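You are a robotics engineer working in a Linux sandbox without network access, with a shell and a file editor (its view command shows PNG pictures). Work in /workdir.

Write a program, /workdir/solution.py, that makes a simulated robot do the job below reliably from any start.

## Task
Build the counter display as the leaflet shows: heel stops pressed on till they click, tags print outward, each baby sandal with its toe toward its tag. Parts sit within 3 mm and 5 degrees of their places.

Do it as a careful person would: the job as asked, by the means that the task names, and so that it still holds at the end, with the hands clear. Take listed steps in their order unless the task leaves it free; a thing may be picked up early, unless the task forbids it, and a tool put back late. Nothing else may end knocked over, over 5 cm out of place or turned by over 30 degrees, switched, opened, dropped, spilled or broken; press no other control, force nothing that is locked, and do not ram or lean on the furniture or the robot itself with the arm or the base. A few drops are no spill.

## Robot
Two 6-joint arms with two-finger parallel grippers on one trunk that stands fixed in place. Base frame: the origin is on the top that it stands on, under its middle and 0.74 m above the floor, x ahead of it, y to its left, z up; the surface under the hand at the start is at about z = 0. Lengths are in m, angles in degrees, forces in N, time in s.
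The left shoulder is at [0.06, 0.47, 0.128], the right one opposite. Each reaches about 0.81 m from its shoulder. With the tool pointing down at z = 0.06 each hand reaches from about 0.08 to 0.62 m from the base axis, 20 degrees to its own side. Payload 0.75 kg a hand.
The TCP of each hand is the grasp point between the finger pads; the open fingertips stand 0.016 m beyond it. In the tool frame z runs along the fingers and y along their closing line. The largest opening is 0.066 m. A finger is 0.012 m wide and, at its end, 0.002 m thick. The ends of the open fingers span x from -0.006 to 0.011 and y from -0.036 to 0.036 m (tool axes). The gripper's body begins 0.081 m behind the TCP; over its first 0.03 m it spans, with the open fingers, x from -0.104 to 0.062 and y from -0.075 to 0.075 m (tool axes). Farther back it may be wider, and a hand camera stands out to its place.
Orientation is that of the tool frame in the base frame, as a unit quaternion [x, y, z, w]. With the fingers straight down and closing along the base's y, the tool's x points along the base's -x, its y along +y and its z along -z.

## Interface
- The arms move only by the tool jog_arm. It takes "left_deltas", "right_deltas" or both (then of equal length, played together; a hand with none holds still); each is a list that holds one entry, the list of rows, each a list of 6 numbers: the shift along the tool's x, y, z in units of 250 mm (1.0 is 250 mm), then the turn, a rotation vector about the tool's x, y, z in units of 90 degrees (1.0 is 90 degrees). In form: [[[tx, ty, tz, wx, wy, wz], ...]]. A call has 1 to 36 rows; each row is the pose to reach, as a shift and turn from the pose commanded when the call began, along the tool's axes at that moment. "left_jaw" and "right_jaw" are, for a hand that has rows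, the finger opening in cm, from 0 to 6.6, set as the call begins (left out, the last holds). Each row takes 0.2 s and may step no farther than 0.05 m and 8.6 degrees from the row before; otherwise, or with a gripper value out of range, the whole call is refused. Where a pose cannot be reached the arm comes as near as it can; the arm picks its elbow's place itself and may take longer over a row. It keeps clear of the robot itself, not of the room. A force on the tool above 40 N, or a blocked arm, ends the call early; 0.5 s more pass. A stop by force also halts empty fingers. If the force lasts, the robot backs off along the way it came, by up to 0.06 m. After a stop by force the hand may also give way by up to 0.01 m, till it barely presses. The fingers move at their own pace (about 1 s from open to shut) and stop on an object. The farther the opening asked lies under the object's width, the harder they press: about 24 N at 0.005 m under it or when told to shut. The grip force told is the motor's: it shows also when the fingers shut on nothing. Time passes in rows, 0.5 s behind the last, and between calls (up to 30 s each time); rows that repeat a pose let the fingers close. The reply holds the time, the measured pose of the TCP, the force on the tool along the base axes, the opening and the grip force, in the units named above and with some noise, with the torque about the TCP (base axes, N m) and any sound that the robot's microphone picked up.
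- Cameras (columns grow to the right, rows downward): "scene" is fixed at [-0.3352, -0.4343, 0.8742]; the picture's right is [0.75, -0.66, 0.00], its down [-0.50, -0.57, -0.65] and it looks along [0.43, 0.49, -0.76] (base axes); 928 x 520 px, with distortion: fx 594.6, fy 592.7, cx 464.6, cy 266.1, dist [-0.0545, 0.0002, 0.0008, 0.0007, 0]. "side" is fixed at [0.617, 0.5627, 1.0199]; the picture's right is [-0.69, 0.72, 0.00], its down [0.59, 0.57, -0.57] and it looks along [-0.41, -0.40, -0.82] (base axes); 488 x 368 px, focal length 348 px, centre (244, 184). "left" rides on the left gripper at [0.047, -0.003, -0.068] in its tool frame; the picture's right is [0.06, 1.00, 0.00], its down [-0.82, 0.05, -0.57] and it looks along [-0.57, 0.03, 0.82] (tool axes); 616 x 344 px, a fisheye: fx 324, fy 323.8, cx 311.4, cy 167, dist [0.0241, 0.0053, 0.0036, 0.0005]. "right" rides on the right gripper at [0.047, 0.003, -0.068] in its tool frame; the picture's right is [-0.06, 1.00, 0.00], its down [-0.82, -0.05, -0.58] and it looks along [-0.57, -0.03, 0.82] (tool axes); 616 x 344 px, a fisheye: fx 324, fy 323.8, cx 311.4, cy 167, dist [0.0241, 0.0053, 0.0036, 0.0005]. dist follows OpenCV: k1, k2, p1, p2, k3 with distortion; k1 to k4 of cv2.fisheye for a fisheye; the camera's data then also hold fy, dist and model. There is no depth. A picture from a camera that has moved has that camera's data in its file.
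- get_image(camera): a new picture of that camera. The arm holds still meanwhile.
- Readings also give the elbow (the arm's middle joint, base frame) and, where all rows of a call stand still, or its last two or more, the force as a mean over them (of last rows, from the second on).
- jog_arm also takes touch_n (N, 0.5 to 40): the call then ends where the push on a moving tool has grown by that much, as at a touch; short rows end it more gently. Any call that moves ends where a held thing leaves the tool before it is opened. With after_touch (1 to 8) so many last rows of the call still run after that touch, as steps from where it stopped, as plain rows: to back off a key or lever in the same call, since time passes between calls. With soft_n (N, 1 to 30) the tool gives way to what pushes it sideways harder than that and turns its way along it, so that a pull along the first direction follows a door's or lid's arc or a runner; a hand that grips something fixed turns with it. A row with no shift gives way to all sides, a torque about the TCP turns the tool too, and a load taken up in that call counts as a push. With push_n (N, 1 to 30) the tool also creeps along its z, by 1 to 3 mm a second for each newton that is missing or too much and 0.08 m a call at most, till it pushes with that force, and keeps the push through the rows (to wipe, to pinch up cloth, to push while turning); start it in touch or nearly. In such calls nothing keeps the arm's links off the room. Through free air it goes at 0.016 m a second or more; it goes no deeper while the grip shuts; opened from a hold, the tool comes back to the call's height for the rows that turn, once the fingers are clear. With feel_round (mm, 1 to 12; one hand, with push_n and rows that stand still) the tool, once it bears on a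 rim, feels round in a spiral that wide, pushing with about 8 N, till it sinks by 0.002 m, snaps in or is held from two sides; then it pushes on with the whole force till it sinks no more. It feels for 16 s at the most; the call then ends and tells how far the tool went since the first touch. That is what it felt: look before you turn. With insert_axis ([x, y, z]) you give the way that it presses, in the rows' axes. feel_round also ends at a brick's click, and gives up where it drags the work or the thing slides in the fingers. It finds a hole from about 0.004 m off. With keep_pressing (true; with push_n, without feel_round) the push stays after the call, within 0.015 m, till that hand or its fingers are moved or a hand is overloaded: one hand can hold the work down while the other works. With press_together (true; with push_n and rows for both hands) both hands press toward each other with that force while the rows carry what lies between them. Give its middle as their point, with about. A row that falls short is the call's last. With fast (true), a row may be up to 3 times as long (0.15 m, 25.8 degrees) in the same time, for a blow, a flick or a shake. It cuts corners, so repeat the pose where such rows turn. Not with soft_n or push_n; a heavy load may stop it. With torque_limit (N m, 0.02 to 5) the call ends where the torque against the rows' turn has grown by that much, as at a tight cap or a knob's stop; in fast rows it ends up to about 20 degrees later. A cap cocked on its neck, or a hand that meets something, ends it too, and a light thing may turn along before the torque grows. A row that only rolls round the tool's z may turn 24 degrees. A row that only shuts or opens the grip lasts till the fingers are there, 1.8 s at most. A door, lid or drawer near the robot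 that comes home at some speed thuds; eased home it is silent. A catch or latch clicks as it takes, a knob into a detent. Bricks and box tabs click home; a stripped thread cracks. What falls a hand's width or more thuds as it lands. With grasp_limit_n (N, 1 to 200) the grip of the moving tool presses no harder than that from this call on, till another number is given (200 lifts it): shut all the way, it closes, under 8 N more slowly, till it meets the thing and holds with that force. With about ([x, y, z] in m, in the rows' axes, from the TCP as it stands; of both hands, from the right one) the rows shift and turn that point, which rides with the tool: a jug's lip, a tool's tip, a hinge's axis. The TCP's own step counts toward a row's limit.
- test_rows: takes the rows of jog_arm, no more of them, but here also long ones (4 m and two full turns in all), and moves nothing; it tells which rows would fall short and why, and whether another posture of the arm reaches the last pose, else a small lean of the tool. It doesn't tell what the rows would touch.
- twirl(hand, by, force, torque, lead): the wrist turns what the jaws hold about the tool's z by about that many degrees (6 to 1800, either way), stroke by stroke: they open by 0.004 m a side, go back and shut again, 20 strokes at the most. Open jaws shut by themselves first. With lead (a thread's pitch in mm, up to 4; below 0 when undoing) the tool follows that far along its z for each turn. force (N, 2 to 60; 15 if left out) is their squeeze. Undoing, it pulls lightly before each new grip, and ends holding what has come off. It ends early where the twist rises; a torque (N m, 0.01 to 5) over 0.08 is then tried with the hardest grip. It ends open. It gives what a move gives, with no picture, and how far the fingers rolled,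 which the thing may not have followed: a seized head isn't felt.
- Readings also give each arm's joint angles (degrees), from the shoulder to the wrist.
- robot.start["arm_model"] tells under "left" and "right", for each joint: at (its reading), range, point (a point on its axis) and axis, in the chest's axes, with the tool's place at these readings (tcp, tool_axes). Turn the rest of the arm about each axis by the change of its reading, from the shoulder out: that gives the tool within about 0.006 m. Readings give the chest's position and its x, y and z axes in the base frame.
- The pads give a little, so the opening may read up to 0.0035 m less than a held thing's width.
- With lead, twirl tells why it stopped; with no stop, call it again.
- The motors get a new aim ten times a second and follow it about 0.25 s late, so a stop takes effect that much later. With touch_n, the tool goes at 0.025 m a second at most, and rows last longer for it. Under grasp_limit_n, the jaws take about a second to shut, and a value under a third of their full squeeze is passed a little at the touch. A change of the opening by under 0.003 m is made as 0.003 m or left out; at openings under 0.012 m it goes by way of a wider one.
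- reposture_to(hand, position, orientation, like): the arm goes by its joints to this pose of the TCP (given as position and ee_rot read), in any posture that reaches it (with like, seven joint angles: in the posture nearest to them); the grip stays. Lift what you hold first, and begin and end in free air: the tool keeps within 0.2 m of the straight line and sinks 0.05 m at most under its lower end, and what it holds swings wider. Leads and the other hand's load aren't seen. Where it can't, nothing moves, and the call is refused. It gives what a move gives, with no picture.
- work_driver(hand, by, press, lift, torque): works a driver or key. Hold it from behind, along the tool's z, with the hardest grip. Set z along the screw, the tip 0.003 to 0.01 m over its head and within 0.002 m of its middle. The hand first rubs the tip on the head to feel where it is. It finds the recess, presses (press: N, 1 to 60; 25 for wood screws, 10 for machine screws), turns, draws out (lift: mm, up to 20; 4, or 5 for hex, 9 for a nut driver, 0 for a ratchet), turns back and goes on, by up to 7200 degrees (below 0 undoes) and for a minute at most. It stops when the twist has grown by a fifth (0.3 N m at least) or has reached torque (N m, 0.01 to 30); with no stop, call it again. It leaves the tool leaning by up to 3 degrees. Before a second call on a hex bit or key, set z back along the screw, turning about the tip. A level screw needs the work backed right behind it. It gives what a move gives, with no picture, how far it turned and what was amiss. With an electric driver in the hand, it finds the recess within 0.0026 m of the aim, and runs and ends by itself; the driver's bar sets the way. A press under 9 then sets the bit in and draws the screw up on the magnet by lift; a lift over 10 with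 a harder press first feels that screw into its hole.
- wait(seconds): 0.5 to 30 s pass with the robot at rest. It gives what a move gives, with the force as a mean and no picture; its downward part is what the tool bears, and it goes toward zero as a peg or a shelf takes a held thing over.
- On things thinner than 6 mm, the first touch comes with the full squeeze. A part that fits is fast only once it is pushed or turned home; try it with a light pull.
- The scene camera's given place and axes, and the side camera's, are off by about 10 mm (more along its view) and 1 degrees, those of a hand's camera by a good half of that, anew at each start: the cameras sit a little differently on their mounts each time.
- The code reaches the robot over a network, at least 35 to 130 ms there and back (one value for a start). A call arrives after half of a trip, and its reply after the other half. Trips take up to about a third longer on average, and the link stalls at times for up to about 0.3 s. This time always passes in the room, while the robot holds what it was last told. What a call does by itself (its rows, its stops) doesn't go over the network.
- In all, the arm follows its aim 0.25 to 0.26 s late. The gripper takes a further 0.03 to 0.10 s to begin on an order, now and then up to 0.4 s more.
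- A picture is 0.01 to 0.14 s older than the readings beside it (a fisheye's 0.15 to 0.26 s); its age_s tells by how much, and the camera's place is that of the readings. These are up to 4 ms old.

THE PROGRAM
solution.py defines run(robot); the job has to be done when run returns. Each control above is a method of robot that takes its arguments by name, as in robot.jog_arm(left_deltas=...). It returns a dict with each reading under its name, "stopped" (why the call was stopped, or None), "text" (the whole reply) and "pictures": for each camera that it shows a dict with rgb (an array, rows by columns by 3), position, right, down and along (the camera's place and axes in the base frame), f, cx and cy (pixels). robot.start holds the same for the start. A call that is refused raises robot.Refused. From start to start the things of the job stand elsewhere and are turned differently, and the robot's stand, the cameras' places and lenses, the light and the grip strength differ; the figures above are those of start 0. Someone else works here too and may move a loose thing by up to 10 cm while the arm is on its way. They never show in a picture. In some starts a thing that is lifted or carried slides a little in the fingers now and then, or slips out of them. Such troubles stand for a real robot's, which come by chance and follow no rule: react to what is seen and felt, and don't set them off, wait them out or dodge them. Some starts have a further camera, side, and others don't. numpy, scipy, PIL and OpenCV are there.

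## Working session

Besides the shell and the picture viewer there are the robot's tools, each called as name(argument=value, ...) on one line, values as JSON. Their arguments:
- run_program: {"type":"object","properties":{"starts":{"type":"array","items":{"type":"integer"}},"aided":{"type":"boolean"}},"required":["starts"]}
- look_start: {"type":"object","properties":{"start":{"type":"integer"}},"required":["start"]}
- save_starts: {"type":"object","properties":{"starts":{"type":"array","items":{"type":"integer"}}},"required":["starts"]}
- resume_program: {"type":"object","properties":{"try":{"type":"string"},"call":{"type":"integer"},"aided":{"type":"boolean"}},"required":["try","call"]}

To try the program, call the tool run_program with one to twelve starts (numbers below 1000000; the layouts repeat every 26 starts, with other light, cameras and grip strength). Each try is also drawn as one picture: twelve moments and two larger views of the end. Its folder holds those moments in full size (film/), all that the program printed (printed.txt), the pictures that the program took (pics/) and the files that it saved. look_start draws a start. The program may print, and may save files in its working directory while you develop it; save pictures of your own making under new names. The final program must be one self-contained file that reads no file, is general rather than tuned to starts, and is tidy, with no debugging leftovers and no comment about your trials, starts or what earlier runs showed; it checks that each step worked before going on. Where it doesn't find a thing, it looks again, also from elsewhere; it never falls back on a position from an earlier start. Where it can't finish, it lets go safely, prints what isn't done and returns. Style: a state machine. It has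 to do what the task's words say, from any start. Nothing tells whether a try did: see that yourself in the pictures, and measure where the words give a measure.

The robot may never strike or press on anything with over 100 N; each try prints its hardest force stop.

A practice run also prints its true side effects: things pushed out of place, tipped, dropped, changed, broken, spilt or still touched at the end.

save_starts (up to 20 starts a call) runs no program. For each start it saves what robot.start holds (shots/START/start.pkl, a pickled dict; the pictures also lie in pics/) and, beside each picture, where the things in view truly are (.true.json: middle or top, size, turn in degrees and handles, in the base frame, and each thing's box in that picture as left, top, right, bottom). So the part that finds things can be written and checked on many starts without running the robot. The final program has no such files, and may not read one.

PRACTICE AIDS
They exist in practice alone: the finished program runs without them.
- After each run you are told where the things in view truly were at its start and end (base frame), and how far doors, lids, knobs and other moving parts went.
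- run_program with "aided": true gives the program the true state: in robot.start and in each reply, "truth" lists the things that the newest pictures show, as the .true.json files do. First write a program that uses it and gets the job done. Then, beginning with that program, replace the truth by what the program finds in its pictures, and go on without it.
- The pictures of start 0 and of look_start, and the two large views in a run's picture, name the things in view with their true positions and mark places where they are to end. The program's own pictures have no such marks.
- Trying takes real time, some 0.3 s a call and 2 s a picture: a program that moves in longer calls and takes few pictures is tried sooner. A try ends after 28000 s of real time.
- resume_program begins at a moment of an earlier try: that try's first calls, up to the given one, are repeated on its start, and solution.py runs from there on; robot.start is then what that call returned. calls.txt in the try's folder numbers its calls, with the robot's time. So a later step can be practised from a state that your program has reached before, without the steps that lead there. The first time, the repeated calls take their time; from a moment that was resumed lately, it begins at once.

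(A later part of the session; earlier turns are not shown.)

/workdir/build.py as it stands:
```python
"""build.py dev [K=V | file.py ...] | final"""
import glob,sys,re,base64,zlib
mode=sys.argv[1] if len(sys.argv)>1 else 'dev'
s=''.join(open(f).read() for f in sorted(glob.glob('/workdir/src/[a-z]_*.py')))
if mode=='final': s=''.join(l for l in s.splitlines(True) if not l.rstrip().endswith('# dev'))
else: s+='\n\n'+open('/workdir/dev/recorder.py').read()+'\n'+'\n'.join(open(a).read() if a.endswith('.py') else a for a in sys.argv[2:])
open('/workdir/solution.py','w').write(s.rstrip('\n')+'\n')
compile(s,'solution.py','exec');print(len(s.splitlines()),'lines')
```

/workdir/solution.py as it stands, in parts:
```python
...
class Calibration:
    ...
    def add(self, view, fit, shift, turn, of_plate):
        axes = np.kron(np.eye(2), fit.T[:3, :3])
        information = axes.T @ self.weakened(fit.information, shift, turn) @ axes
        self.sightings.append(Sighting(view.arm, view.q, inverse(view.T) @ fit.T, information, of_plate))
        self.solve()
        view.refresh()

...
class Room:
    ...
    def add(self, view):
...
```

```bash
cd /workdir && cat src/e_arm.py src/f_route.py
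```

```text
# ---------------------------------------------------------------- arms

FRICTION_BAND = np.array([0.12, 0.25, 0.35, 0.2, 0.25, 0.2]) * DEG
GIVE = np.array([0.2, 0.19, 0.24, 0.7, 0.7, 0.7]) * DEG  # how far each joint yields to one newton metre
STEADY_LEAD = np.array([0.5, 0.5, 0.5, 0.9, 0.5, 0.9])  # the share of each joint's usual lead that just holds it still
SHOULDER = np.eye(6)[1]
# Expected size of an arm's faults: joint zeros, camera place and turn, shoulder place and turn, tool place.
FAULT_SIZE = np.r_[np.array([1.5, 1, 1, 3, 2, 3]) * DEG, [7 * MM] * 3, [0.6 * DEG] * 3,
                   [0.7 * MM] * 3, np.array([0.5, 0.5, 0.05]) * DEG, [0.5 * MM] * 3]


class Trouble(Exception):
    """A step did not go as planned."""


class Hitch(Trouble):
    """A step could not be taken, and nothing was disturbed."""


class Arm:
    """One arm. Joint angles are the ones that its motors read; poses are calibrated."""

    def __init__(self, robot, name):
        self.robot, self.name = robot, name
        side = 1 if name == "right" else -1
        self.chain = Chain(side)
        self.nominal_mount = pose((0.0469, side * 0.0028, -0.068), rot_z(-side * 176.55 * DEG) @ rot_y(35.08 * DEG) @ rot_z(-90 * DEG))
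        self.calibrate(np.zeros(len(FAULT_SIZE)))
        self.play, self.sag, self.clicks = np.zeros(6), np.zeros(6), 0
        self.take(robot.start)
        self.aim = self.q
        self.first_picture = robot.start["pictures"][name]
        self.table_colour = table_colour(self.preview(self.q))

    def calibrate(self, fault):
        shoulder = pose(self.chain.shoulder)
        self.fault, self.zeros, self.tip = fault, fault[:6], pose(fault[18:])
        self.mount = nudged(self.nominal_mount, fault[6:12])
        self.stand = nudged(shoulder, fault[12:18]) @ inverse(shoulder)

    def frames(self, q):
        upper, fore, tool = self.chain.frames(q + self.zeros)
        return self.stand @ upper, self.stand @ fore, self.stand @ tool @ self.tip

    def tool(self, q=None):
        return self.frames(self.q if q is None else q)[2]

    def camera(self, q):
        return self.tool(q) @ self.mount

    def slopes(self, function):
        """How each fault nudges the pose that the function returns."""
        fault, T, columns = self.fault, function(), []
        for step in 1e-5 * np.eye(len(fault)):
            self.calibrate(fault + step)
            columns.append(difference(function(), T) / 1e-5)
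        self.calibrate(fault)
        return np.array(columns).T

    def solve(self, T):
        return self.chain.solve(inverse(self.stand) @ T @ inverse(self.tip)) - self.zeros

    def joints(self, T, excess=0.0):
        """The joint readings that put the tool at this pose, or None."""
        q = self.solve(T)
        return q if np.all((q > JOINT_LOW - excess) & (q < JOINT_HIGH + excess)) else None

    def strain(self, T):
        """How awkward each of the tool poses is for the arm; infinite where it is out of reach."""
        q = self.solve(T)
        spare = np.minimum(q - JOINT_LOW, JOINT_HIGH - q) / DEG
        cost = ((ramp(spare, 15, 0) ** 2).sum(-1) + 4 * ramp(spare[..., 2], 30, 0) ** 2
                + (q[..., 3] / (50 * DEG)) ** 2 + (q[..., 5] / (200 * DEG)) ** 2)
        return np.where(spare.min(-1) > 4, cost, np.inf)

    def friction(self, q=None):
        """How far the aim of each joint must lead to move it; the shoulder's share grows with its load."""
        _, fore, tool = self.chain.frames(self.q if q is None else q)
        return FRICTION_BAND + SHOULDER * 1.4 * DEG * norm(((fore + tool)[:3, 3] / 2 - self.chain.shoulder)[:2])

    def take(self, reply):
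        """Takes over the readings; the rounded joint angles and tool pose refine each other."""
        self.reply, self.opening = reply, reply[self.name + "_gripper_width"]
        self.bearing, self.squeeze = reply[self.name + "_force"][2], reply[self.name + "_finger_force"]
        self.clicks += any(text.startswith("heard") and ("snap" in text or "click" in text) for text in reply["text"].splitlines())
        q = np.delete(reply[self.name + "_joint angles"], 2) * DEG
        read = pose(reply[self.name + "_position"], Rotation.from_quat(reply[self.name + "_ee_rot"]).as_matrix())
        J, weight = self.chain.jacobian(q), spread(0.1 * MM, 0.05 * DEG)
        self.q = q + np.linalg.solve(J.T @ weight @ J + spread(0.03 * DEG, 0.03 * DEG), J.T @ weight @ difference(read, self.chain.tool(q)))

    def rows(self, aims):
        back = inverse(self.chain.tool(self.aim))
        steps = [back @ self.chain.tool(q) for q in aims]
        return [[[float(v) for v in np.r_[T[:3, 3] / 0.25, rotvec(T[:3, :3]) / (np.pi / 2)]] for T in steps]]

    def send(self, aims, jaw=None, **options):
        """Runs one call through these joint aims."""
        order = {self.name + "_deltas": self.rows(aims), **options}
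        if jaw is not None:
            order[self.name + "_jaw"] = float(np.clip(jaw, 0, FULL_OPENING) * 100)
        was, steps = self.q, np.diff([self.aim] + list(aims), axis=0)
        self.take(self.robot.jog_arm(**order))
        if self.reply["stopped"] or "out of reach" in self.reply["text"]:
            self.aim, self.play = self.q, np.zeros(6)
            if "out of reach" in self.reply["text"]:
                raise Hitch(f"the {self.name} arm cannot go that way")
            raise Trouble(f"the {self.name} arm was stopped: {self.reply['stopped']}")
        band = self.friction()
        for step in np.where(abs(steps).sum(0) > 4 * band, steps, (steps.sum(0) - self.q + was) / len(steps)):
            self.play = np.clip(self.play + step / band, -1, 1)
        self.aim = aims[-1]

    def divide(self, a, b, stride):
        """Joint aims from a to b that move the tool by no more than the stride each."""
        n = max(1, int(np.ceil(abs(b - a).max() / (stride * 200 * DEG))))
        while True:
            aims = line(a, b, n + 1)
            tools = [self.chain.tool(q) for q in aims]
            steps = np.array([difference(A, B) for A, B in zip(tools[1:], tools)])
            if norm(steps[:, :3]).max() <= stride and norm(steps[:, 3:]).max() <= stride * 180 * DEG:
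                return list(aims[1:])
            n += 1 + n // 8

    def follow(self, path, jaw=None, stride=0.044):
        """Goes through the joint waypoints and comes to rest. A rising shoulder has both weight and friction against it."""
        aims = [self.aim]
        for a, b in zip([self.aim + SHOULDER * (self.q - self.aim)] + path, path):
            for q in (a, b):
                aims += self.divide(aims[-1], q - 2 * (b[1] < a[1]) * SHOULDER * self.friction(q), stride)
        aims = aims[1:] + aims[-1:] * 2
        for part in np.array_split(aims, 1 + len(aims) // 30):
            self.send(list(part), jaw)

    def glide(self, T, step=0.015, touching=False):
        """Moves the tool straight to a pose, aiming beyond it by the friction and by the sag last seen in free air."""
        start = self.tool()
        way = difference(T, start)
        count = int(max(norm(way[:3]) / step, norm(way[3:]) / (5 * DEG))) + 1
        path = [self.joints(nudged(start, way * share), 2.5 * DEG) for share in np.arange(1, count + 1) / count]
        if any(q is None for q in path):
            raise Hitch(f"the {self.name} arm cannot reach that far")
        if not touching:
            self.sag = self.aim - self.q - self.play * self.friction()
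        moves = abs(path[-1] - self.q) > 0.5 * FRICTION_BAND.min()
        play = np.where(moves, 0.25 * self.play + 0.75 * np.sign(path[-1] - self.q), self.play)
        aims = [q + self.sag + play * self.friction() for q in path]
        self.send(self.divide(self.aim, aims[0], 0.04) + aims[1:] + aims[-1:] * 2)

    def rise(self, height, way=None):
        """Lifts the tool straight off what it touches, by as much of this height as it reaches."""
        way = upward(self.tool()) if way is None else way
        for T in (shifted(self.tool(), way * h) for h in np.linspace(height, 0, 8, endpoint=False)):
            if self.joints(T) is not None:
                return self.glide(T, touching=True)

    def line_up(self, T, point, tolerance):
        """Brings the tool to where a dip of the shoulder alone takes a point of it to its place under the pose T.

        The joints stick and slip, so each try ends a little off; the shoulder moves the hand almost straight down.
        In the end the other joints' aims are eased back, so that none is left on the verge of slipping."""
        goal, target = self.joints(T), apply(T, point)
        if goal is None:
            raise Hitch(f"the {self.name} arm cannot reach that far")
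        arc = (apply(self.tool(goal + 0.01 * SHOULDER), point) - target) / 0.01
        leads, is_eased = [], False
        for height in (0.026, 0.01):
            self.glide(self.tool(goal + SHOULDER * height / arc[2]))
            leads.append(self.aim - self.q)
        for k in range(24):
            miss = apply(self.tool(self.q + SHOULDER * (goal - self.q)), point) - target
            note("   miss", (miss - arc * miss[2] / arc[2])[:2] / MM, "h %.1f" % ((apply(self.tool(), point) - target)[2] / MM), (self.q - goal) / DEG * 10)  # dev
            is_near = norm(miss - arc * miss[2] / arc[2]) < tolerance * (1 + k / 12 + 0.4 * is_eased)
            if is_near and is_eased:
                break
            is_eased = is_near or k == 23
            if is_eased:
                self.send([np.where(SHOULDER, self.aim, self.q + STEADY_LEAD * np.mean(leads, 0))] * 2)
                self.play *= SHOULDER
            else:
                self.glide(self.tool(goal + SHOULDER * min(self.q[1] - goal[1], 0.004 / arc[2])))
                leads.append(self.aim - self.q)

    def sink(self, point, level):
        """Dips by the shoulder until a point of the tool is at this height or something bears it."""
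        free = np.clip(self.bearing, 2, 8)
        for _ in range(5):
            left = apply(self.tool(), point)[2] - level
            if left < 0 or self.bearing > free + 5:
                break
            turn = max(left + MM, 2.5 * MM) / -self.chain.jacobian(self.q)[2, 1] + (1 - self.play[1]) * self.friction()[1]
            self.send([self.aim + SHOULDER * turn * share for share in (0.4, 0.7, 1.0, 1.0, 1.0)])
            self.play[1] = 1.0
            note("   sink %.1f -> %.1f" % (left / MM, (apply(self.tool(), point)[2] - level) / MM), self.reply[self.name + "_force"])  # dev

    def bear_down(self, point, force, turn):
        """Adds about this force, straight down, to what a point of the tool presses with, and turns the tool a little."""
        J, lever = self.chain.jacobian(self.q), self.tool()[:3, :3] @ point
        torques = J.T @ np.r_[-Z, np.cross(Z, lever)] * force
        self.send([self.aim + GIVE * torques + np.linalg.solve(J, np.r_[0, 0, 0, turn])] * 4)

    def set_jaw(self, opening, **options):
        self.send([self.aim] * 3, opening, **options)

    def reset_aim(self):
        """Makes the present pose the commanded one, which a stopped call leaves unknown."""
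        self.aim, self.play = self.q, np.zeros(6)
        T = self.chain.tool(self.aim)
        self.take(self.robot.reposture_to(hand=self.name, position=T[:3, 3].tolist(), like=list(self.reply[self.name + "_joint angles"]),
                                          orientation=Rotation.from_matrix(T[:3, :3]).as_quat().tolist()))

    def preview(self, q):
        """The geometry of a view from these joint angles."""
        return View(self.first_picture, self, q)

    def look(self):
        """Takes a picture once the arm stands still."""
        for _ in range(4):
            was = self.q
            self.take(self.robot.wait(seconds=0.5))
            if abs(self.q - was).max() < 0.1 * DEG:
                break
        return View(self.robot.get_image(camera=self.name)["pictures"][self.name], self, self.q)


# ---------------------------------------------------------------- routes through free air

UPPER_ARM_SOLID = box((-0.03, -0.035, -0.03), (0.08, 0.035, 0.335))
UPPER_SKIN = skin(box((-0.03, -0.035, 0.18), (0.08, 0.035, 0.335)), 0.055)
FORE_SKIN = skin(box((-0.035, -0.045, -0.03), (0.035, 0.045, FOREARM + 0.03)), 0.046)
LEVERS = np.array([0.8, 0.8, 0.55, 0.3, 0.33, 0.14])
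ROUTE_MARGIN = 0.022
LINK_ALLOWANCE = 0.006  # the links' boxes are this much larger than the links
FOOT_GUARD = 0.055  # the robot refuses to bring a hand nearer than this to the core of its own foot


def perch(arm, bearing, radius, z, tilt=0.0):
    """A tool pose in the arm's own plane; the bearing counts from straight ahead toward the middle."""
    turn = rot_z(arm.chain.side * bearing)
    return pose(arm.chain.shoulder * [1, 1, 0] + turn @ X * radius + Z * z, turn @ rot_y(tilt) @ DOWN)


class Router:
    """Finds an arm's way through a space, with what its hand carries (points in the tool frame)."""

    def __init__(self, arm, space, opening, load=()):
        self.arm, self.space, self.margin = arm, space, ROUTE_MARGIN
        self.hand = np.vstack([PALM_SKIN, fingers_skin(opening)])
        self.tips = np.vstack([fingers_skin(opening), np.reshape(load, (-1, 3))])
        self.upper_arm, self.foot = Space([UPPER_ARM_SOLID]), Space([cylinder(0.06, 0, 0.05, *arm.chain.shoulder[:2])])

    def body_gaps(self, q, limit):
        """The room round the arm behind the fingers, and between the hand and the arm's own upper part and foot."""
        upper, fore, tool = self.arm.frames(q)
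        links = np.minimum(*(self.space.gaps(points, limit) for points in (apply(fore, FORE_SKIN), apply(upper, UPPER_SKIN))))
        return np.r_[self.space.gaps(apply(tool, PALM_SKIN), limit), links + LINK_ALLOWANCE,
                     self.upper_arm.gap(apply(inverse(upper) @ tool, np.vstack([PALM_SKIN[::3], self.tips[::3]])), limit) + LINK_ALLOWANCE,
                     self.foot.gap(apply(tool, self.hand), limit + FOOT_GUARD) - FOOT_GUARD]

    def gaps(self, q, limit=0.06):
        return np.r_[self.space.gaps(apply(self.arm.tool(q), self.tips), limit), self.body_gaps(q, limit)]

    def gap(self, q):
        return self.gaps(q).min()

    def is_free(self, a, b, margins_a=1.0, margins_b=1.0):
        """Whether the straight way in the joints keeps the margin, which may taper toward what is near its ends."""
        length, gone = abs(b - a) @ LEVERS + 1e-9, 0.0
        while gone < length:
            margins = np.minimum(self.margin, np.minimum(margins_a + 0.1 * gone, margins_b + 0.1 * (length - gone)))
            spare = (self.gaps(a + (b - a) * gone / length) - margins).min()
            if spare < 0:
                return False
            gone += max(0.008, 1.3 * spare)
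        return True

    def ways_out(self, q):
        """Short straight ways from q into freer air, as lists of waypoints."""
        T, ways = self.arm.tool(q), [[q]]
        margins = self.gaps(q) - 2 * MM
        inward = unit((self.arm.chain.shoulder - T[:3, 3]) * [1, 1, 0])
        for direction in (Z, -T[:3, 2], unit(Z + inward), unit(Z - inward), unit(0.3 * Z - inward)):
            way = [q]
            for rise in (0.04, 0.09, 0.15, 0.22):
                step = self.arm.joints(shifted(T, direction * rise))
                if step is None or not self.is_free(way[-1], step, margins + 0.1 * (rise - 0.04)):
                    break
                way = way + [step]
                ways.append(way)
        return ways

    def route(self, a, b):
        """Joint waypoints from a to b, with the full margin if that can be had; or None."""
        for self.margin in (ROUTE_MARGIN, 0.7 * ROUTE_MARGIN):
            path = self.search(a, b)
            if path is not None:
                return path
        return None

    def search(self, a, b):
        margins_a, margins_b = self.gaps(a) - 2 * MM, self.gaps(b) - 2 * MM

        def is_open(p, q):
            key = p.tobytes(), q.tobytes()
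            if key not in known:
                known[key] = self.is_free(p, q, margins_a if p is a else 1.0, margins_b if q is b else 1.0)
            return known[key]
        known, vias, random = {}, [[]], np.random.default_rng(0)
        if is_open(a, b):
            return [b]
        for _ in range(30):
            bearing = random.uniform(min(a[0], b[0]) - 0.3, max(a[0], b[0]) + 0.3)
            q = self.arm.joints(perch(self.arm, bearing, random.uniform(0.22, 0.42), random.uniform(0.2, 0.34), random.uniform(-0.3, 0.3)))
            if q is not None and self.gap(q) > 1.5 * self.margin:
                vias.append([np.r_[q[:5], random.choice([a[5], b[5], 0.0])]])
        options = [(out, via, back[::-1]) for out, via, back in itertools.product(self.ways_out(a), vias, self.ways_out(b))]
        options.sort(key=lambda option: (abs(np.diff(sum(option, []), axis=0)) @ LEVERS).sum() + 0.5 * len(option[1]))
        for out, via, back in options:
            if all(is_open(p, q) for p, q in zip([out[-1]] + via, via + [back[0]])):
                path = out + via + back
                for stop in path[1:-1]:
                    k = next(k for k, q in enumerate(path) if q is stop)
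                    path = path[:k] + path[k + is_open(path[k - 1], path[k + 1]):]
                return path[1:]
        return None
```

```bash
cd /workdir && cat src/i_finding.py
```

```text
# ---------------------------------------------------------------- finding the parts

LEVELS = (0.007, 0.016, 0.028)
PAINTS = ("wood", "red", "green", "blue", "black")
ROUGHLY_ON_TABLE = spread([8 * MM, 8 * MM, 0.7 * MM], np.array([0.1, 0.1, 10]) * DEG)
DROPPED = spread([8 * MM, 8 * MM, 4 * MM], np.array([3, 3, 10]) * DEG)


class Thing:
    """A part and where it is believed to be. Its seat is its place in the display, once it is there."""

    def __init__(self, kind, T):
        self.kind, self.T, self.seat = kind, T, None
        self.evidence = np.array([0.0 if kind.has_front else np.inf, np.inf])  # for its front and its top
        self.is_judged, self.has_clicked, self.placings, self.studies = False, False, 0, 0

    def solids(self):
        return placed(self.T, self.kind.solids)

    def middle(self):
        return apply(self.T, self.kind.solids[0].T[:3, 3]) if self.kind.family != "sandal" else apply(self.T, Z * 0.02)

    def sits_well(self, T):
        """Whether the part lies near enough to this pose; the demand eases with each placing."""
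        miss, (sideways, height, turn) = abs(difference(self.T, T)), np.array(self.kind.leeway) * (0.9 + 0.1 * self.placings)
        return norm(miss[:2]) < sideways and miss[2] < height and miss[3:5 if self.kind.is_round else 6].max() < turn

    def is_riding(self):
        return self.seat is not None and self.seat.base is not None and self.seat.base.thing is None

    def needs_study(self):
        return self.evidence.min() < 1.9 and self.studies < 2

    def weigh_mark(self, view, occluders):
        """Adds what a view tells about the part's front and top; tells whether that turned it round or over."""
        evidence = self.evidence + self.kind.marks(view, self.T, occluders)[0]
        for sign, reversal in zip(evidence, (pose(turn=rot_z(np.pi)), self.kind.overturn)):
            if sign < 0:
                self.T = self.T @ reversal
        self.evidence = abs(evidence)
        return evidence.min() < 0

    def read_marks(self, views, occluders, may_be_overturned):
        if may_be_overturned and self.kind.overturn is not None:
            self.evidence[1] = 0.5 * is_upright(self.T)
        for view in views:
            self.weigh_mark(view, occluders + view.robot_shape)
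        return self


def space_of(things, more=()):
    return Space([solid for thing in things for solid in thing.solids()] + list(more))


def body_points(kind):
    """Points well inside a part's solids that show its main paint."""
    corners = np.array(list(itertools.product((-0.5, 0.5), (-0.5, 0.5), (-0.7, -0.25, 0.25, 0.7))))
    if kind.family == "sandal":
        return np.vstack([((a + b) / 2)[4:-4] for a, b in kind.ribbons[:-3]])
    return apply(kind.solids[0].T, corners * kind.solids[0].half)


def paint_share(kind, T, views, occluders):
    """How much of a part at this pose shows its paint, and how much of it is in view."""
    points, painted, seen = apply(T, body_points(kind)), 0.0, 0
    for view in views:
        uv = view.project(points)
        clear = view.is_clear(uv) & ~(occluders + view.robot_shape).hides(view.eye, points)
        painted, seen = painted + view.sample(view.feature(kind.paint), uv)[clear].sum(), seen + clear.sum()
    return painted / max(seen, 1), seen / len(points)


def best_views(views, place, occluders, count):
    """The views that show a place nearest and least hidden."""
    points, ranks = place + 0.02 * np.array([X, -X, Y, -Y, Z]), []
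    for view in views:
        clear = view.is_clear(view.project(points))
        if clear.any():
            clear &= ~(occluders + view.robot_shape).hides(view.eye, points)
        ranks.append(clear.mean() ** 2 / norm(place - view.eye))
    return [views[k] for k in np.argsort(ranks)[::-1][:count] if ranks[k] > 0.3]


class PaintMaps:
    """For each paint and level over the ground, the share of the views that see this paint there."""

    def __init__(self, views, hiding, ground):
        self.ground = ground.T[2, 3] + ground.half[2]
        self.is_over = Space([ground]).distances(GRID.reshape(-1, 3) + Z * self.ground).reshape(GRID.shape[:2]) < MM
        self.maps = np.zeros((len(LEVELS),) + GRID.shape[:2] + (len(PAINTS),), np.float32)
        self.weight = np.zeros((len(LEVELS),) + GRID.shape[:2], np.float32)
        for view in views:
            depth = view.depth_image(hiding + view.robot_shape, 2 * MM)
            distance = norm(GRID - view.eye)
            worth = (view.eye[2] > 0.3 * distance) / np.maximum(distance, 0.2) ** 2
            paints = np.dstack([view.feature(paint) for paint in PAINTS])
            for k, z in enumerate(LEVELS):
                image, clear = from_above(view, paints, self.ground + z, depth)
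                self.maps[k] += image * (clear * worth)[..., None]
                self.weight[k] += clear * worth
        self.maps /= self.weight[..., None] + 1e-6
        self.weight = (self.weight > 0).astype(np.float32)

    def guesses(self, kind, rest, count):
        """The poses at which a part in this rest fits the maps best."""
        size = int(max(norm(apply(rest @ s.T, s.half * [1, 1, k])[:2]) for s in kind.solids for k in (1, -1)) / CELL) + 6
        cells = np.stack(np.meshgrid(*[np.arange(-size, size + 1) * CELL] * 2, [0.0], indexing="ij"), -1).reshape(-1, 3)
        upright = rest[2, 2] > 0.9
        yaws = [0.0] if kind.is_round and upright else np.arange(0, 180 if kind.has_front and upright else 360, 10) * DEG
        scores = []
        for yaw in yaws:
            space = Space(placed(pose(turn=rot_z(yaw)) @ rest, kind.solids))
            terms = {1: [0, 0], -1: [0, 0]}
            for k, z in enumerate(LEVELS):
                distances = space.distances(cells + Z * z)
                for paint in set(kind.paints()):
                    inside = ramp(distances[np.array(kind.paints()) == paint].min(0), 1.5 * MM, -1.5 * MM)
                    ring = ramp(abs(distances.min(0) - 0.009), 0.006, 0.003)
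                    for sign, kernel in ((1, inside), (-1, ring)) if inside.sum() > 2 else ():
                        kernel = kernel.reshape(2 * size + 1, -1).astype(np.float32)
                        terms[sign][0] += cv2.filter2D(self.maps[k, ..., PAINTS.index(paint)], -1, kernel)
                        terms[sign][1] += 0.8 * cv2.filter2D(self.weight[k], -1, kernel) + 0.2 * kernel.sum()
            scores.append(sum(sign * total / area for sign, (total, area) in terms.items()))
        best, turn = np.max(scores, 0), np.argmax(scores, 0)
        peaks = np.argwhere((best >= cv2.dilate(best, np.ones((5, 5)))) & (best > 0.12) & self.is_over)
        peaks = sorted(map(tuple, peaks), key=lambda at: -best[at])[:count]
        return [pose(GRID[at] + Z * self.ground, rot_z(yaws[turn[at]])) @ rest for at in peaks]


class PaintCloud:
    """For the space round a spot, how far the views agree that a point shows a part's paint where no known thing accounts for it."""

    def __init__(self, views, kind, spot, hiding, alike):
        self.corner, self.model = spot * [1, 1, 0] - (0.2, 0.2, 2 * CELL), kind.painted_points()
        self.cells = self.corner + CELL * np.moveaxis(np.indices((100, 100, 56)), 0, -1)
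        self.votes, count = np.zeros((len(self.model),) + self.cells.shape[:3], np.float32), 0.5
        for view in views:
            uv = view.project(self.cells)
            clear = view.is_clear(uv) & (view.sample(view.depth_image(hiding + view.robot_shape, 0.0), uv) > norm(self.cells - view.eye))
            is_new = view.sample(view.depth_image(alike, 2 * MM), uv) > 1
            shares = np.array([view.sample(view.feature(paint), uv) for paint in self.model])
            self.votes += clear * (is_new * (shares + shares.max(0)) / 2 - 1 + shares.max(0))
            count = count + clear
        is_taken = np.array([(hiding + [TABLE]).distances(layer.reshape(-1, 3)).min(0) < -2 * MM for layer in self.cells])
        self.votes = np.where(is_taken.reshape(count.shape), -2, self.votes / np.maximum(count, len(views) / 2))
        self.votes = np.pad(self.votes[:, 1:-1, 1:-1, 1:-1], [(0, 0)] + [(1, 1)] * 3, constant_values=-2)

    def scores(self, places, turns):
        total = 0
        for votes, points in zip(self.votes, self.model.values()):
            at = np.round((points @ turns.as_matrix().transpose(0, 2, 1) + places[:, None] - self.corner) / CELL).astype(int)
            total += votes.take(np.ravel_multi_index(at.T, votes.shape, mode="clip")).mean(0) / len(self.model)
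        return total

    def guesses(self, count):
        """The distinct poses that fit the cloud best, found by many random climbs at once."""
        random, weights, n = np.random.default_rng(0), np.maximum(self.votes.max(0), 1e-3).ravel().astype(float) ** 3, 4000
        points = np.vstack(list(self.model.values()))
        turns = Rotation.from_quat(random.normal(size=(n, 4)))
        places = self.cells.reshape(-1, 3)[random.choice(len(weights), n, p=weights / weights.sum())] - turns.apply(random.choice(points, n))
        scores = self.scores(places, turns)
        for size in np.geomspace(1, 0.05, 120):
            keep = np.argsort(-scores)[:max(300, int(0.97 * len(scores)))]
            places, turns, scores = places[keep], turns[keep], scores[keep]
            steps = size * random.normal(size=(len(keep), 6)) * (random.random((len(keep), 6)) < 0.5)
            tried_places, tried_turns = places + turns.apply(0.02 * steps[:, :3]), turns * Rotation.from_rotvec(0.6 * steps[:, 3:])
            tried = self.scores(tried_places, tried_turns)
            is_better = (tried > scores)[:, None]
            places, turns = np.where(is_better, tried_places, places), Rotation.from_quat(np.where(is_better, tried_turns.as_quat(), turns.as_quat()))
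            scores = np.maximum(scores, tried)
        poses = []
        for k in np.argsort(-scores):
            T = pose(places[k], turns[k].as_matrix())
            if scores[k] > 0.1 and len(poses) < count and not any(is_within(T, other, 0.008, 15 * DEG) for other in poses):
                note("    cloud %.2f" % scores[k], show(T))  # dev
                poses.append(T)
        return poses


def merit(kind, fit):
    return (fit.matched - kind.least_support * fit.expected) / (fit.expected + 15)


def is_still_there(thing, views, occluders):
    """Whether the views show the part where it is believed to be, or cannot tell; follows a loose one that has shifted a little."""
    kind, near = thing.kind, best_views([view for view in views if norm(view.eye - thing.middle()) < 0.45], thing.middle(), occluders, 3)
    painted, in_view = paint_share(kind, thing.T, near, occluders)
    if in_view < 0.7:
        return True
    fit = fit_outline(near, kind.outline, thing.T, ROUGHLY_ON_TABLE if thing.T[2, 3] < PLATE_TOP else DROPPED, (4, 2, 2), occluders)
    note("   still", kind.name, "%.0f/%.0f paint %.2f view %.1f" % (fit.matched, fit.expected, painted, in_view), difference(fit.T, thing.T) / np.repeat([MM, DEG], 3))  # dev
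    if thing.seat is not None:
        return painted > kind.least_paint / 3 or support(fit) > 0.4
    if merit(kind, fit) > 0 and norm(fit.T[:3, 3] - thing.T[:3, 3]) > 3 * MM:
        thing.T = fit.T
    return painted > 0.75 or (support(fit) > 0.7 * kind.least_support and painted > kind.least_paint / 2)


def find_near(views, kind, T, occluders):
    """Seeks a part that has been dropped onto this pose; None if it is not there."""
    near = best_views(views, Thing(kind, T).middle(), occluders, 3)
    starts = [shifted(T @ slip, 0.007 * way) for slip in kind.slips for way in (0 * X, X, -X, Y, -Y, Z)]
    fits = [fit_outline(near, kind.outline, start, DROPPED, (10, 6, 3, 2), occluders) for start in starts if near]
    fit = max(fits, key=partial(merit, kind), default=None)
    if fit is None or merit(kind, fit) < 0.05 or paint_share(kind, fit.T, near, occluders)[0] < kind.least_paint:
        return None
    return Thing(kind, fit.T).read_marks(views, occluders, False)


def find_tumbled(views, kind, spot, known, fixed):
    """Seeks a part that has come to rest in any pose near a spot; None if it is not there."""
    occluders, fits = space_of(known, fixed), []
    alike = space_of([thing for thing in known if set(thing.kind.paints()) & set(kind.paints())], fixed[:-1])
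    for T in PaintCloud(best_views(views, spot * [1, 1, 0] + Z * 0.05, Space([]), 10), kind, spot, occluders, alike).guesses(16):
        near = best_views(views, Thing(kind, T).middle(), occluders, 6)
        if len(near) > 2 and (kind is not SHELF or T[2, 2] > 0):
            fit = fit_outline(near, kind.outline, T, spread(6 * MM, 8 * DEG), (8, 5, 3, 2), occluders)
            note("    tumbled", kind.name, show(fit.T), "%.0f/%.0f" % (fit.matched, fit.expected), "paint %.2f" % paint_share(kind, fit.T, near, occluders)[0])  # dev
            fits += [fit] * bool(merit(kind, fit) > 0.03 and paint_share(kind, fit.T, near, occluders)[0] > kind.least_paint)
    if not fits:
        return None
    T = max(fits, key=partial(merit, kind)).T
    if kind.is_round:
        T = pose(T[:3, 3], rot_z(np.arctan2(T[1, 2], T[0, 2])) @ rot_y(np.arccos(np.clip(T[2, 2], -1, 1))))
    return Thing(kind, T).read_marks(views, occluders, True)


def find_parts(views, wanted, known, fixed, ground=TABLE, fallen=False):
    """Seeks parts of the wanted kinds (a list with repeats) on top of a solid, among the known things and fixed solids."""
    found, wanted = [], list(wanted)
    maps = PaintMaps(views, space_of(known, fixed), ground)
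    for family in ("shelf", "sandal", "post", "tag", "stop"):
        occluders, options = space_of(known + found, fixed), []
        for kind in dict.fromkeys(kind for kind in wanted if kind.family == family):
            count = 16 if family == "post" else 3 + 2 * wanted.count(kind)
            for T in (T for rest in kind.rests[:None if fallen else 1] for T in maps.guesses(kind, rest, count)):
                for start in [T] + [T @ pose(turn=rot_z(np.pi))] * (family == "sandal"):
                    thing = Thing(kind, start)
                    near = best_views(views, thing.middle(), occluders, 5)
                    if near and occluders.gap(apply(start, body_points(kind))) > -2 * MM and paint_share(kind, start, near, occluders)[0] > kind.least_paint / 2:
                        thing.T = fit_outline(near, kind.outline, start, ROUGHLY_ON_TABLE, (8, 5, 3, 2), occluders).T
                        options.append((thing, near))
        while options:
            occluders, rated = space_of(known + found, fixed), []
            for thing, near in options:
                if thing.kind in wanted and occluders.gap(apply(thing.T, body_points(thing.kind))) > 0:
                    fit = fit_outline(near, thing.kind.outline, thing.T, ROUGHLY_ON_TABLE, (2,), occluders)
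                    thing.T, painted = fit.T, paint_share(thing.kind, fit.T, near, occluders)[0]
                    rated.append((merit(thing.kind, fit) * (painted > thing.kind.least_paint), thing, near))
            rated.sort(key=lambda entry: -entry[0])
            if not rated or rated[0][0] <= 0:
                break
            _, thing, near = rated[0]
            found.append(thing)
            wanted.remove(thing.kind)
            options = [entry[1:] for entry in rated[1:]]
    for thing in found:
        thing.read_marks(views, space_of([other for other in known + found if other is not thing], fixed), fallen)
    return found
```

```bash
cd /workdir && cat src/j_planning.py
```

```text
# ---------------------------------------------------------------- planning grips and moves

PAD_MIDDLE = 0.0025
CAMERA_AXIS = np.array([-0.57, 0, 0.82])
HOVER = 0.025
RELAY_COST = 5.0
SKEWS = np.array([pose(turn=rot_z(turn * DEG) @ rot_y(lean * DEG)) for turn in (0, -15, 15, -30, 30) for lean in (0, -12, 12, -24, 24)])
TIP_SKIN = FINGER_SKIN[FINGER_SKIN[:, 2] > -0.01] * [1, 0, 1]

# A grip is the tool's pose in the part's frame. A berth is where an arm holds a part with it at the start
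# or end of a move, with the opening that the fingers have room for and how far they go straight up.
Grip = namedtuple("Grip", "T width cost is_firm", defaults=[True])
Berth = namedtuple("Berth", "arm grip part opening rise cost")
Move = namedtuple("Move", "thing pick place seat cost")


class Seat:
    """A place in the display, given on the plate or on the part in another seat."""

    def __init__(self, kind, column, place, base=None):
        self.kind, self.column, self.place, self.base, self.thing = kind, column, pose(place), base, None
        self.seen_off, self.doubts = {}, 0  # for each arm, how far off its camera last saw the seat
        self.name = f"{kind.name} in the {('left', 'middle', 'right')[column]} column"

    def pose(self, plate):
        return (plate if self.base is None else self.base.pose(plate)) @ self.place

    def is_done(self):
        return self.thing is not None and (self.kind is not STOP or self.thing.has_clicked)


def leaflet_steps():
    """The seats, step by step as the leaflet has them."""
    posts = [Seat(POSTS[c], c, (x, y, PLATE_TOP)) for c, y in enumerate(COLUMNS) for x in PEG_ROWS]
    shelves = [Seat(SHELF, c, (np.mean(PEG_ROWS), y, PLATE_TOP + POSTS[c].length)) for c, y in enumerate(COLUMNS)]
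    stops = [Seat(STOP, c, (SHELF.pin, 0, SHELF.thickness), shelf) for c, shelf in enumerate(shelves)]
    tags = [Seat(TAGS[c], c, (SLOT_ROW, y, PLATE_TOP - Tag.engage)) for c, y in enumerate(COLUMNS)]
    sandals = [Seat(SANDALS[c], c, (-0.008, 0, SHELF.thickness), shelf) for c, shelf in enumerate(shelves)]
    return [posts, shelves, stops, tags, sandals]


def is_upright(T):
    return T[2, 2] > 0.9


def is_overturned(T):
    return T[2, 2] < -0.9


def part_skin(kind, step=0.012):
    return np.vstack([skin(solid, step) for solid in kind.solids])


def straddles():
    """Tool poses in a shelf's frame with one open fingertip on the heel stop and the other on the shelf.

    The pin lies behind the rear post, so a push on the stop alone would lever the shelf off the front post."""
    lean, result = np.arcsin(STOP.length / (FULL_OPENING + 2 * MM)), []
    for tilt, flip in itertools.product(range(-40, 41, 10), (0, np.pi)):
        R = rot_y(-lean) @ rot_x(tilt * DEG) @ rot_z(np.pi / 2) @ DOWN @ rot_z(flip)
        tip = np.array([0.003 - 0.005 * np.sign(round(R[2, 0], 3)), np.sign(R[0, 1]) * FULL_OPENING / 2, FINGERTIP])
        result.append((pose((SHELF.pin, 0, SHELF.thickness + STOP.length) - R @ tip, R), tip, (tilt / 35) ** 2))
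    return result


def grips(kind, T):
    """The grips that suit a part lying at this pose, with the fingertips clear of what it rests on."""
    if is_overturned(T) and kind.overturn is not None:
        return [grip._replace(T=kind.overturn @ grip.T) for grip in grips(kind, kind.rests[1])]
    ground, result = apply(T, part_skin(kind))[:, 2].min(), []
    flips = (0,) if kind.is_round else (0, np.pi)
    spins = (0, np.pi) if kind.is_round and not is_upright(T) else (0,)
    for pinch, flip, spin in itertools.product(kind.pinches, flips, spins):
        for tilt in list(pinch.tilts) + [-80, -55, 80] * (pinch.is_firm and not is_upright(T)):
            R = rot_x(pinch.roll) @ rot_z(pinch.turn + spin) @ rot_y(tilt * DEG) @ DOWN @ rot_z(flip)
            G = pose(pinch.point, R) @ pose((-PAD_MIDDLE, 0, -pinch.depth))
            W = T @ G
            slant = abs(W[2, 1])
            if W[2, 2] < -0.45 and slant < 0.72:
                lowest = apply(W, TIP_SKIN)[:, 2].min() - slant * (pinch.width / 2 + 0.006)
                back = max(0, (ground + 1.5 * MM - lowest) / -W[2, 2], 0 if pinch.roll else (kind.floor - apply(G, TIP_SKIN)[:, 2].min()) / -G[2, 2])
                if back < (0.02 - pinch.depth if slant < 0.1 else 0.0035):
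                    cost = pinch.cost + (tilt / 35) ** 2 + 3 * ramp(W[2, :3] @ CAMERA_AXIS, -0.35, 0.0) + 10 * slant ** 2
                    result.append(Grip(G @ pose(-Z * back), pinch.width, cost, pinch.is_firm and slant < 0.2))
    return result


def standing(grip):
    """How a grip stands its part on the table: upright, or from the side so nearly upright that it tips the rest of the way."""
    return pose() if abs(grip.T[2, 1]) < 0.9 else pose(Z * 0.018, rot_x(-35 * DEG * np.sign(grip.T[1, 2])))


def clears_table(grip, rest):
    """Whether the hand stays over the table with the part in this rest."""
    T = rest @ standing(grip) @ grip.T
    return apply(T, PALM_SKIN)[:, 2].min() > 0.005 and apply(T, TIP_SKIN)[:, 2].min() > -2 * MM


class Planner:
    """Plans how one part gets to a seat: at once, or by way of a free spot on the table."""

    def __init__(self, arms, thing, others, fixed, plate, failed_grips, ahead=()):
        """fixed maps each arm to the solids that it must keep clear of, apart from the parts and the plate.
        ahead are the parts as they will stand in the display by the time that this one is needed."""
        self.arms, self.thing, self.kind, self.fixed, self.plate = arms, thing, thing.kind, fixed, plate
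        self.present, self.others = others, others + list(ahead)
        self.grips = [grip._replace(cost=grip.cost + 3 * sum(np.allclose(grip.T, T, atol=0.002) for T in failed_grips))
                      for grip in grips(self.kind, thing.T)]
        self.skin = part_skin(self.kind)

    def spaces(self, arm, T):
        """What the fingers and what the rest of the arm must avoid, by a part at this pose."""
        under = apply(T, self.skin)
        under = under[under[:, 2] < under[:, 2].min() + 2 * MM]
        groups = [other.solids() for other in (self.present if T is self.thing.T else self.others)] + [placed(self.plate, PLATE_SOLIDS)]
        beside_it = [solids for solids in groups if under[0, 2] < 0.005 or Space(solids).gap(under) > 2 * MM]
        return Space(sum(beside_it, self.fixed[arm])), Space(sum(groups, self.fixed[arm] + [TABLE]))

    def clearance(self, grip, T):
        """How far the fingers go straight up to be well over the part."""
        return apply(T, self.skin)[:, 2].max() - apply(T @ grip.T, FINGER_SKIN)[:, 2].min() + HOVER

    def strains(self, arm, grip, poses, T):
        tools = poses @ grip.T
        return np.maximum(arm.strain(tools), arm.strain(lifted(tools, self.clearance(grip, T) + 0.005)))

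    def berth(self, arm, grip, poses, picking, spaces):
        """The best of these poses of the part for the grip, or None."""
        rise, best, skews = self.clearance(grip, poses[0]), None, self.skews(poses)
        strains = self.strains(arm, grip, poses, poses[0]) + (skews / (12 * DEG)) ** 2
        for k in np.argsort(strains):
            if strains[k] >= (np.inf if best is None else best.cost):
                break
            tools = [lifted(poses[k] @ grip.T, height) for height in (0, rise / 2, rise)]
            body = Router(arm, spaces[1], min(FULL_OPENING, grip.width + 0.014))
            room = min(body.body_gaps(arm.solve(tool), 0.03).min() for tool in tools)
            for slack in (0.007, 0.004, 0.0022) if room > 0.005 else ():
                opening = min(FULL_OPENING, grip.width + 2 * slack + 0.04 * np.sin(skews[k]))
                gap = spaces[0].gap(np.vstack([apply(tool, fingers_skin(opening)) for tool in tools]), 0.012)
                cost = strains[k] + 4 * ramp(room, 0.025, 0.0) ** 2 + 5 * ramp(gap, 0.01, 0.0) ** 3 + 4 * ramp(slack, 0.007, 0.001) ** 2
                if gap > 0.5 * MM and (best is None or cost < best.cost):
                    best = Berth(arm, grip, poses[k], opening, rise if picking else self.kind.engage + HOVER, cost)
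        return best

    def turned(self, T):
        return T @ TURNS if self.kind.is_round and (is_upright(T) or is_overturned(T)) else T[None]

    def skewed(self, T, grip):
        """The poses that a hand may go by to pick the part: a thin one swings into line with the closing pads."""
        pivot = pose(apply(grip.T, (PAD_MIDDLE, 0, 0.006)))
        return T @ pivot @ SKEWS @ inverse(pivot) if grip.width < 0.01 and grip.is_firm else self.turned(T)

    def skews(self, poses):
        return norm(rotvec(poses[0, :3, :3].T @ poses[:, :3, :3])) * (not self.kind.is_round)

    def berths(self, grips, seat=None):
        """For every arm and grip, a bound on the cost and a function that gives the berth: at a seat, or where the part lies."""
        T, picking, table = self.thing.T if seat is None else seat.pose(self.plate), seat is None, {}
        for arm in self.arms:
            spaces = self.spaces(arm, T)
            for k, grip in enumerate(grips):
                poses = self.skewed(T, grip) if picking else self.turned(T)
                bound = (self.strains(arm, grip, poses, T) + (self.skews(poses) / (12 * DEG)) ** 2).min()
                if bound < np.inf and (picking or grip.is_firm):
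                    table[arm, k] = bound + grip.cost / 2, cache(partial(self.berth, arm, grip, poses, picking, spaces))
        return table

    def direct(self, seat, limit=np.inf):
        picks, places, best = self.berths(self.grips), self.berths(self.grips, seat), None
        for key in sorted((key for key in picks if key in places), key=lambda key: picks[key][0] + places[key][0]):
            if picks[key][0] + places[key][0] >= limit:
                break
            pick = picks[key][1]()
            place = pick and places[key][1]()
            if place and pick.cost + place.cost + pick.grip.cost < limit:
                limit = pick.cost + place.cost + pick.grip.cost
                best = Move(self.thing, pick, place, seat, limit)
        return best

    def best_berths(self, count, seat=None, rest=pose()):
        """The best berths, at a seat or where the part lies, with grips that also suit this rest on the table."""
        found, suitable = [], [grip for grip in (self.grips if seat is None else grips(self.kind, pose())) if clears_table(grip, rest)]
        for bound, berth in sorted(self.berths(suitable, seat).values(), key=lambda entry: entry[0]):
            if len(found) >= count and bound > found[count - 1].cost + found[count - 1].grip.cost / 2:
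                break
            found = sorted(filter(None, found + [berth()]), key=lambda b: b.cost + b.grip.cost / 2)
        return found[:count]

    def spots(self, rest):
        """Poses of the part in this rest on the free table, and a cost for crowded and for outlying ones."""
        space = space_of(self.others, self.fixed[self.arms[0]] + placed(self.plate, PLATE_SOLIDS))
        cells = GRID[::3, ::3].reshape(-1, 3)
        cells = cells[(cells[:, 0] > 0.04) & (cells[:, 0] < 0.6) & (abs(cells[:, 1]) < 0.55)]
        free = np.minimum(space.distances(cells + Z * 0.008).min(0), space.distances(cells + Z * 0.07).min(0))
        lookup = cKDTree(cells)
        poses = np.array([pose(cell) for cell in cells[free > 0.03]])
        if not (self.kind.is_round and is_upright(rest)):
            poses = (poses[:, None] @ TURNS).reshape(-1, 4, 4)
        foot = np.unique(np.round(apply(rest, part_skin(self.kind, 0.03)) * [1, 1, 0], 3), axis=0)
        apart, nearest = lookup.query(foot @ poses[:, :3, :3].transpose(0, 2, 1) + poses[:, None, :3, 3])
        room = (free[nearest] - apart).min(1)
        cost = 3 * ramp(room, 0.04, 0.005) ** 2 + 0.5 * norm(poses[:, :3, 3] - self.plate[:3, 3])
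        return poses[room > 0.012] @ rest, cost[room > 0.012]

    def relay(self, seat, limit=np.inf, picks=None):
        """A move to a spot from which the part can then be brought to the seat."""
        picks = picks or self.best_berths(5)
        if not picks:
            return None
        rest = standing(picks[0].grip)
        places = [place._replace(grip=place.grip._replace(T=inverse(rest) @ place.grip.T)) for place in self.best_berths(4, seat)]
        return self.by_way_of(rest, [pick for pick in picks if np.allclose(standing(pick.grip), rest)], places, limit)

    def lay(self, seat, limit=np.inf):
        """A move that lays a fallen part where it can then be stood up."""
        T = self.thing.T
        if is_upright(T) or limit < np.inf or len(self.kind.rests) < 2:
            return None
        rest = self.kind.rests[1] @ (self.kind.overturn if is_overturned(T) else pose(turn=rot_z(np.pi * (T[2, 0] > 0))))
        ups = [Berth(arm, grip, rest, 0, 0, 0) for grip in grips(self.kind, rest) for arm in self.arms
               if clears_table(grip, rest) and clears_table(grip, pose())]
        return self.by_way_of(rest, self.best_berths(5, rest=rest), ups, limit)

    def by_way_of(self, rest, picks, places, limit):
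        """The best move from one of the picks to a rest from which one of the places' grips can take the part."""
        if not picks or not places:
            return None
        spots, crowding = self.spots(rest)
        crowding += 40 * norm(spots[:, :3, 3] - self.thing.T[:3, 3]) * (not picks[0].grip.is_firm)
        turns = TURNS[::2] if self.kind.is_round and is_upright(rest) else TURNS[:1]

        def bounds(berth):
            return self.strains(berth.arm, berth.grip, spots[:, None] @ turns, rest).min(1) + berth.cost + berth.grip.cost / 2
        downs, ups = (np.array([bounds(berth) for berth in berths]) for berths in (picks, places))
        totals = downs[:, None] + ups[None] + crowding + RELAY_COST
        best, tries = None, 0
        while totals.min() < limit and tries < (150 if best is None else 25):
            i, j, k = np.unravel_index(np.argmin(totals), totals.shape)
            pick, place, tries = picks[i], places[j], tries + 1
            totals[i, j, (norm(spots[:, :3, 3] - spots[k, :3, 3]) < 0.02) & (spots[:, :3, 1] @ spots[k, :3, 1] > 0.9)] = np.inf
            totals[:, :, k] += 0.3
            down = self.berth(pick.arm, pick.grip, self.turned(spots[k]), False, self.spaces(pick.arm, spots[k]))
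            up = down and self.berth(place.arm, place.grip, self.turned(spots[k]), True, self.spaces(place.arm, spots[k]))
            cost = up and sum(b.cost + b.grip.cost / 4 for b in (pick, down, up, place)) + crowding[k] + RELAY_COST
            if up and cost < limit:
                best, limit = Move(self.thing, pick, down, None, cost), cost
        return best

    def onward(self, held, seat, aside):
        """A move for the part as it now lies in the fingers: to the seat if that suits, or else onto the table."""
        T, tips = seat.pose(self.plate), apply(held.grip.T, TIP_SKIN)
        if not aside and tips[:, 2].min() > self.kind.floor - 2.5 * MM and Space(self.kind.solids).gap(tips) < -1.5 * MM:
            place = self.berth(held.arm, held.grip, self.turned(T), False, self.spaces(held.arm, T))
            if place is not None:
                return Move(self.thing, held, place, seat, place.cost)
        return self.relay(seat, picks=[held])
```

```bash
cd /workdir && python3 build.py final && cat > unused.py <<'E'
import ast,re,collections
s=open('solution.py').read();t=ast.parse(s)
words=collections.Counter(re.findall(r'[A-Za-z_]\w*',s))
defs=set()
for n in ast.walk(t):
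    if isinstance(n,(ast.FunctionDef,ast.ClassDef)): defs.add(n.name)
    if isinstance(n,ast.Name) and isinstance(n.ctx,ast.Store): defs.add(n.id)
    if isinstance(n,ast.Attribute) and isinstance(n.ctx,ast.Store): defs.add(n.attr)
    if isinstance(n,ast.alias): defs.add(n.asname or n.name)
print('once:',[d for d in defs if words[d]==1])
for f in ast.walk(t):
    if isinstance(f,ast.FunctionDef):
        st={n.id for n in ast.walk(f) if isinstance(n,ast.Name) and isinstance(n.ctx,ast.Store)}|{a.arg for a in f.args.args}
        ld={n.id for n in ast.walk(f) if isinstance(n,ast.Name) and isinstance(n.ctx,ast.Load)}
        u=st-ld-{'_','self'}
        if u: print(f.name,u)
import builtins
allst=defs|{a.arg for f in ast.walk(t) if isinstance(f,(ast.FunctionDef,ast.Lambda)) for a in f.args.args+[x for x in (f.args.vararg,f.args.kwarg) if x]}|set(dir(builtins))|{h.name for h in ast.walk(t) if isinstance(h,ast.ExceptHandler)}
print('undefined:',{n.id for n in ast.walk(t) if isinstance(n,ast.Name) and isinstance(n.ctx,ast.Load)}-allst)
print('longest',sorted(map(len,s.splitlines()))[-5:])
E
python3 unused.py; grep -n "dev\|note(\|open(" solution.py | head; cat t63.py; ls runs/030_start125/cp | sort -n | tr '\n' ' '
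```

```text
2576 lines
once: ['wrap', '__add__', 'on_level']
marks {'occluders', 'view', 'T'}
lay {'seat'}
undefined: set()
longest [149, 150, 150, 151, 161]
114:    """The information matrix of a pose known to these deviations along the given axes."""
1168:        def is_open(p, q):
1174:        if is_open(a, b):
1184:            if all(is_open(p, q) for p, q in zip([out[-1]] + via, via + [back[0]])):
1188:                    path = path[:k] + path[k + is_open(path[k - 1], path[k + 1]):]
1243:        """The information left when the pose itself is only good to these deviations."""
"""t63.py run cp kind v0 v1 [spot x y mm]"""
exec(open('cp.py').read())
import warnings;warnings.simplefilter('ignore')
run,call,name,v0,v1=sys.argv[1:6]
job=restore(run,int(call));views=recorded_views(run,job,range(int(v0),int(v1)+1))
kind={k.name:k for k in POSTS+[SHELF,STOP]+TAGS+SANDALS}[name.replace('_',' ')]
spot=np.r_[np.array(sys.argv[6:8],float)*MM,0] if len(sys.argv)>6 else job.spot
if kind not in job.missing(): job.things.remove(min(job.loose(kind) or [t for t in job.things if t.kind is kind],key=lambda t:norm((t.middle()-spot)[:2])))
print(spot,[k.name for k in job.missing()])
fixed=TRUNK+job.room.leaflet_solids()+placed(job.plate,PLATE_SOLIDS[:1])
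t=time.time();th=find_tumbled(views,kind,spot,job.things,fixed);print(th and show(th.T),'%.1f s'%(time.time()-t),__import__('resource').getrusage(0).ru_maxrss/1e3)
if th:
    ims=[]
    for v in best_views(views,th.middle(),Space([]),6):
        im=draw(v,kind.outline,th.T,col=(0,255,0),scale=3);u=(v.project(th.middle())*3).astype(int);im=np.pad(im,((200,200),(200,200),(0,0)));ims.append(im[u[1]:u[1]+400,u[0]:u[0]+400])
    sheet(ims,'v/a.png',3)
if th:
    job.things.append(th);job.seat=next(s for s in job.seats if s.kind is kind and s.thing is None);t=time.time()
    m=job.best_move(job.seat);print(m and (m.pick.arm.name,m.pick.grip.width,m.pick.opening,m.pick.rise,m.cost,show(m.pick.part@m.pick.grip.T),show(m.place.part),show(m.place.part@m.pick.grip.T),m.seat),time.time()-t,__import__('resource').getrusage(0).ru_maxrss/1e3)
107.pkl 136.pkl 143.pkl 152.pkl 179.pkl 209.pkl 234.pkl 262.pkl 287.pkl 315.pkl 330.pkl 409.pkl 413.pkl 424.pkl 449.pkl 460.pkl 511.pkl 517.pkl 598.pkl 629.pkl 664.pkl 667.pkl 686.pkl 688.pkl 718.pkl 720.pkl 774.pkl 777.pkl 853.pkl 856.pkl 933.pkl 936.pkl 1012.pkl 1015.pkl 1094.pkl 1097.pkl 1177.pkl 1180.pkl 1261.pkl 1264.pkl 1342.pkl 1345.pkl 
```

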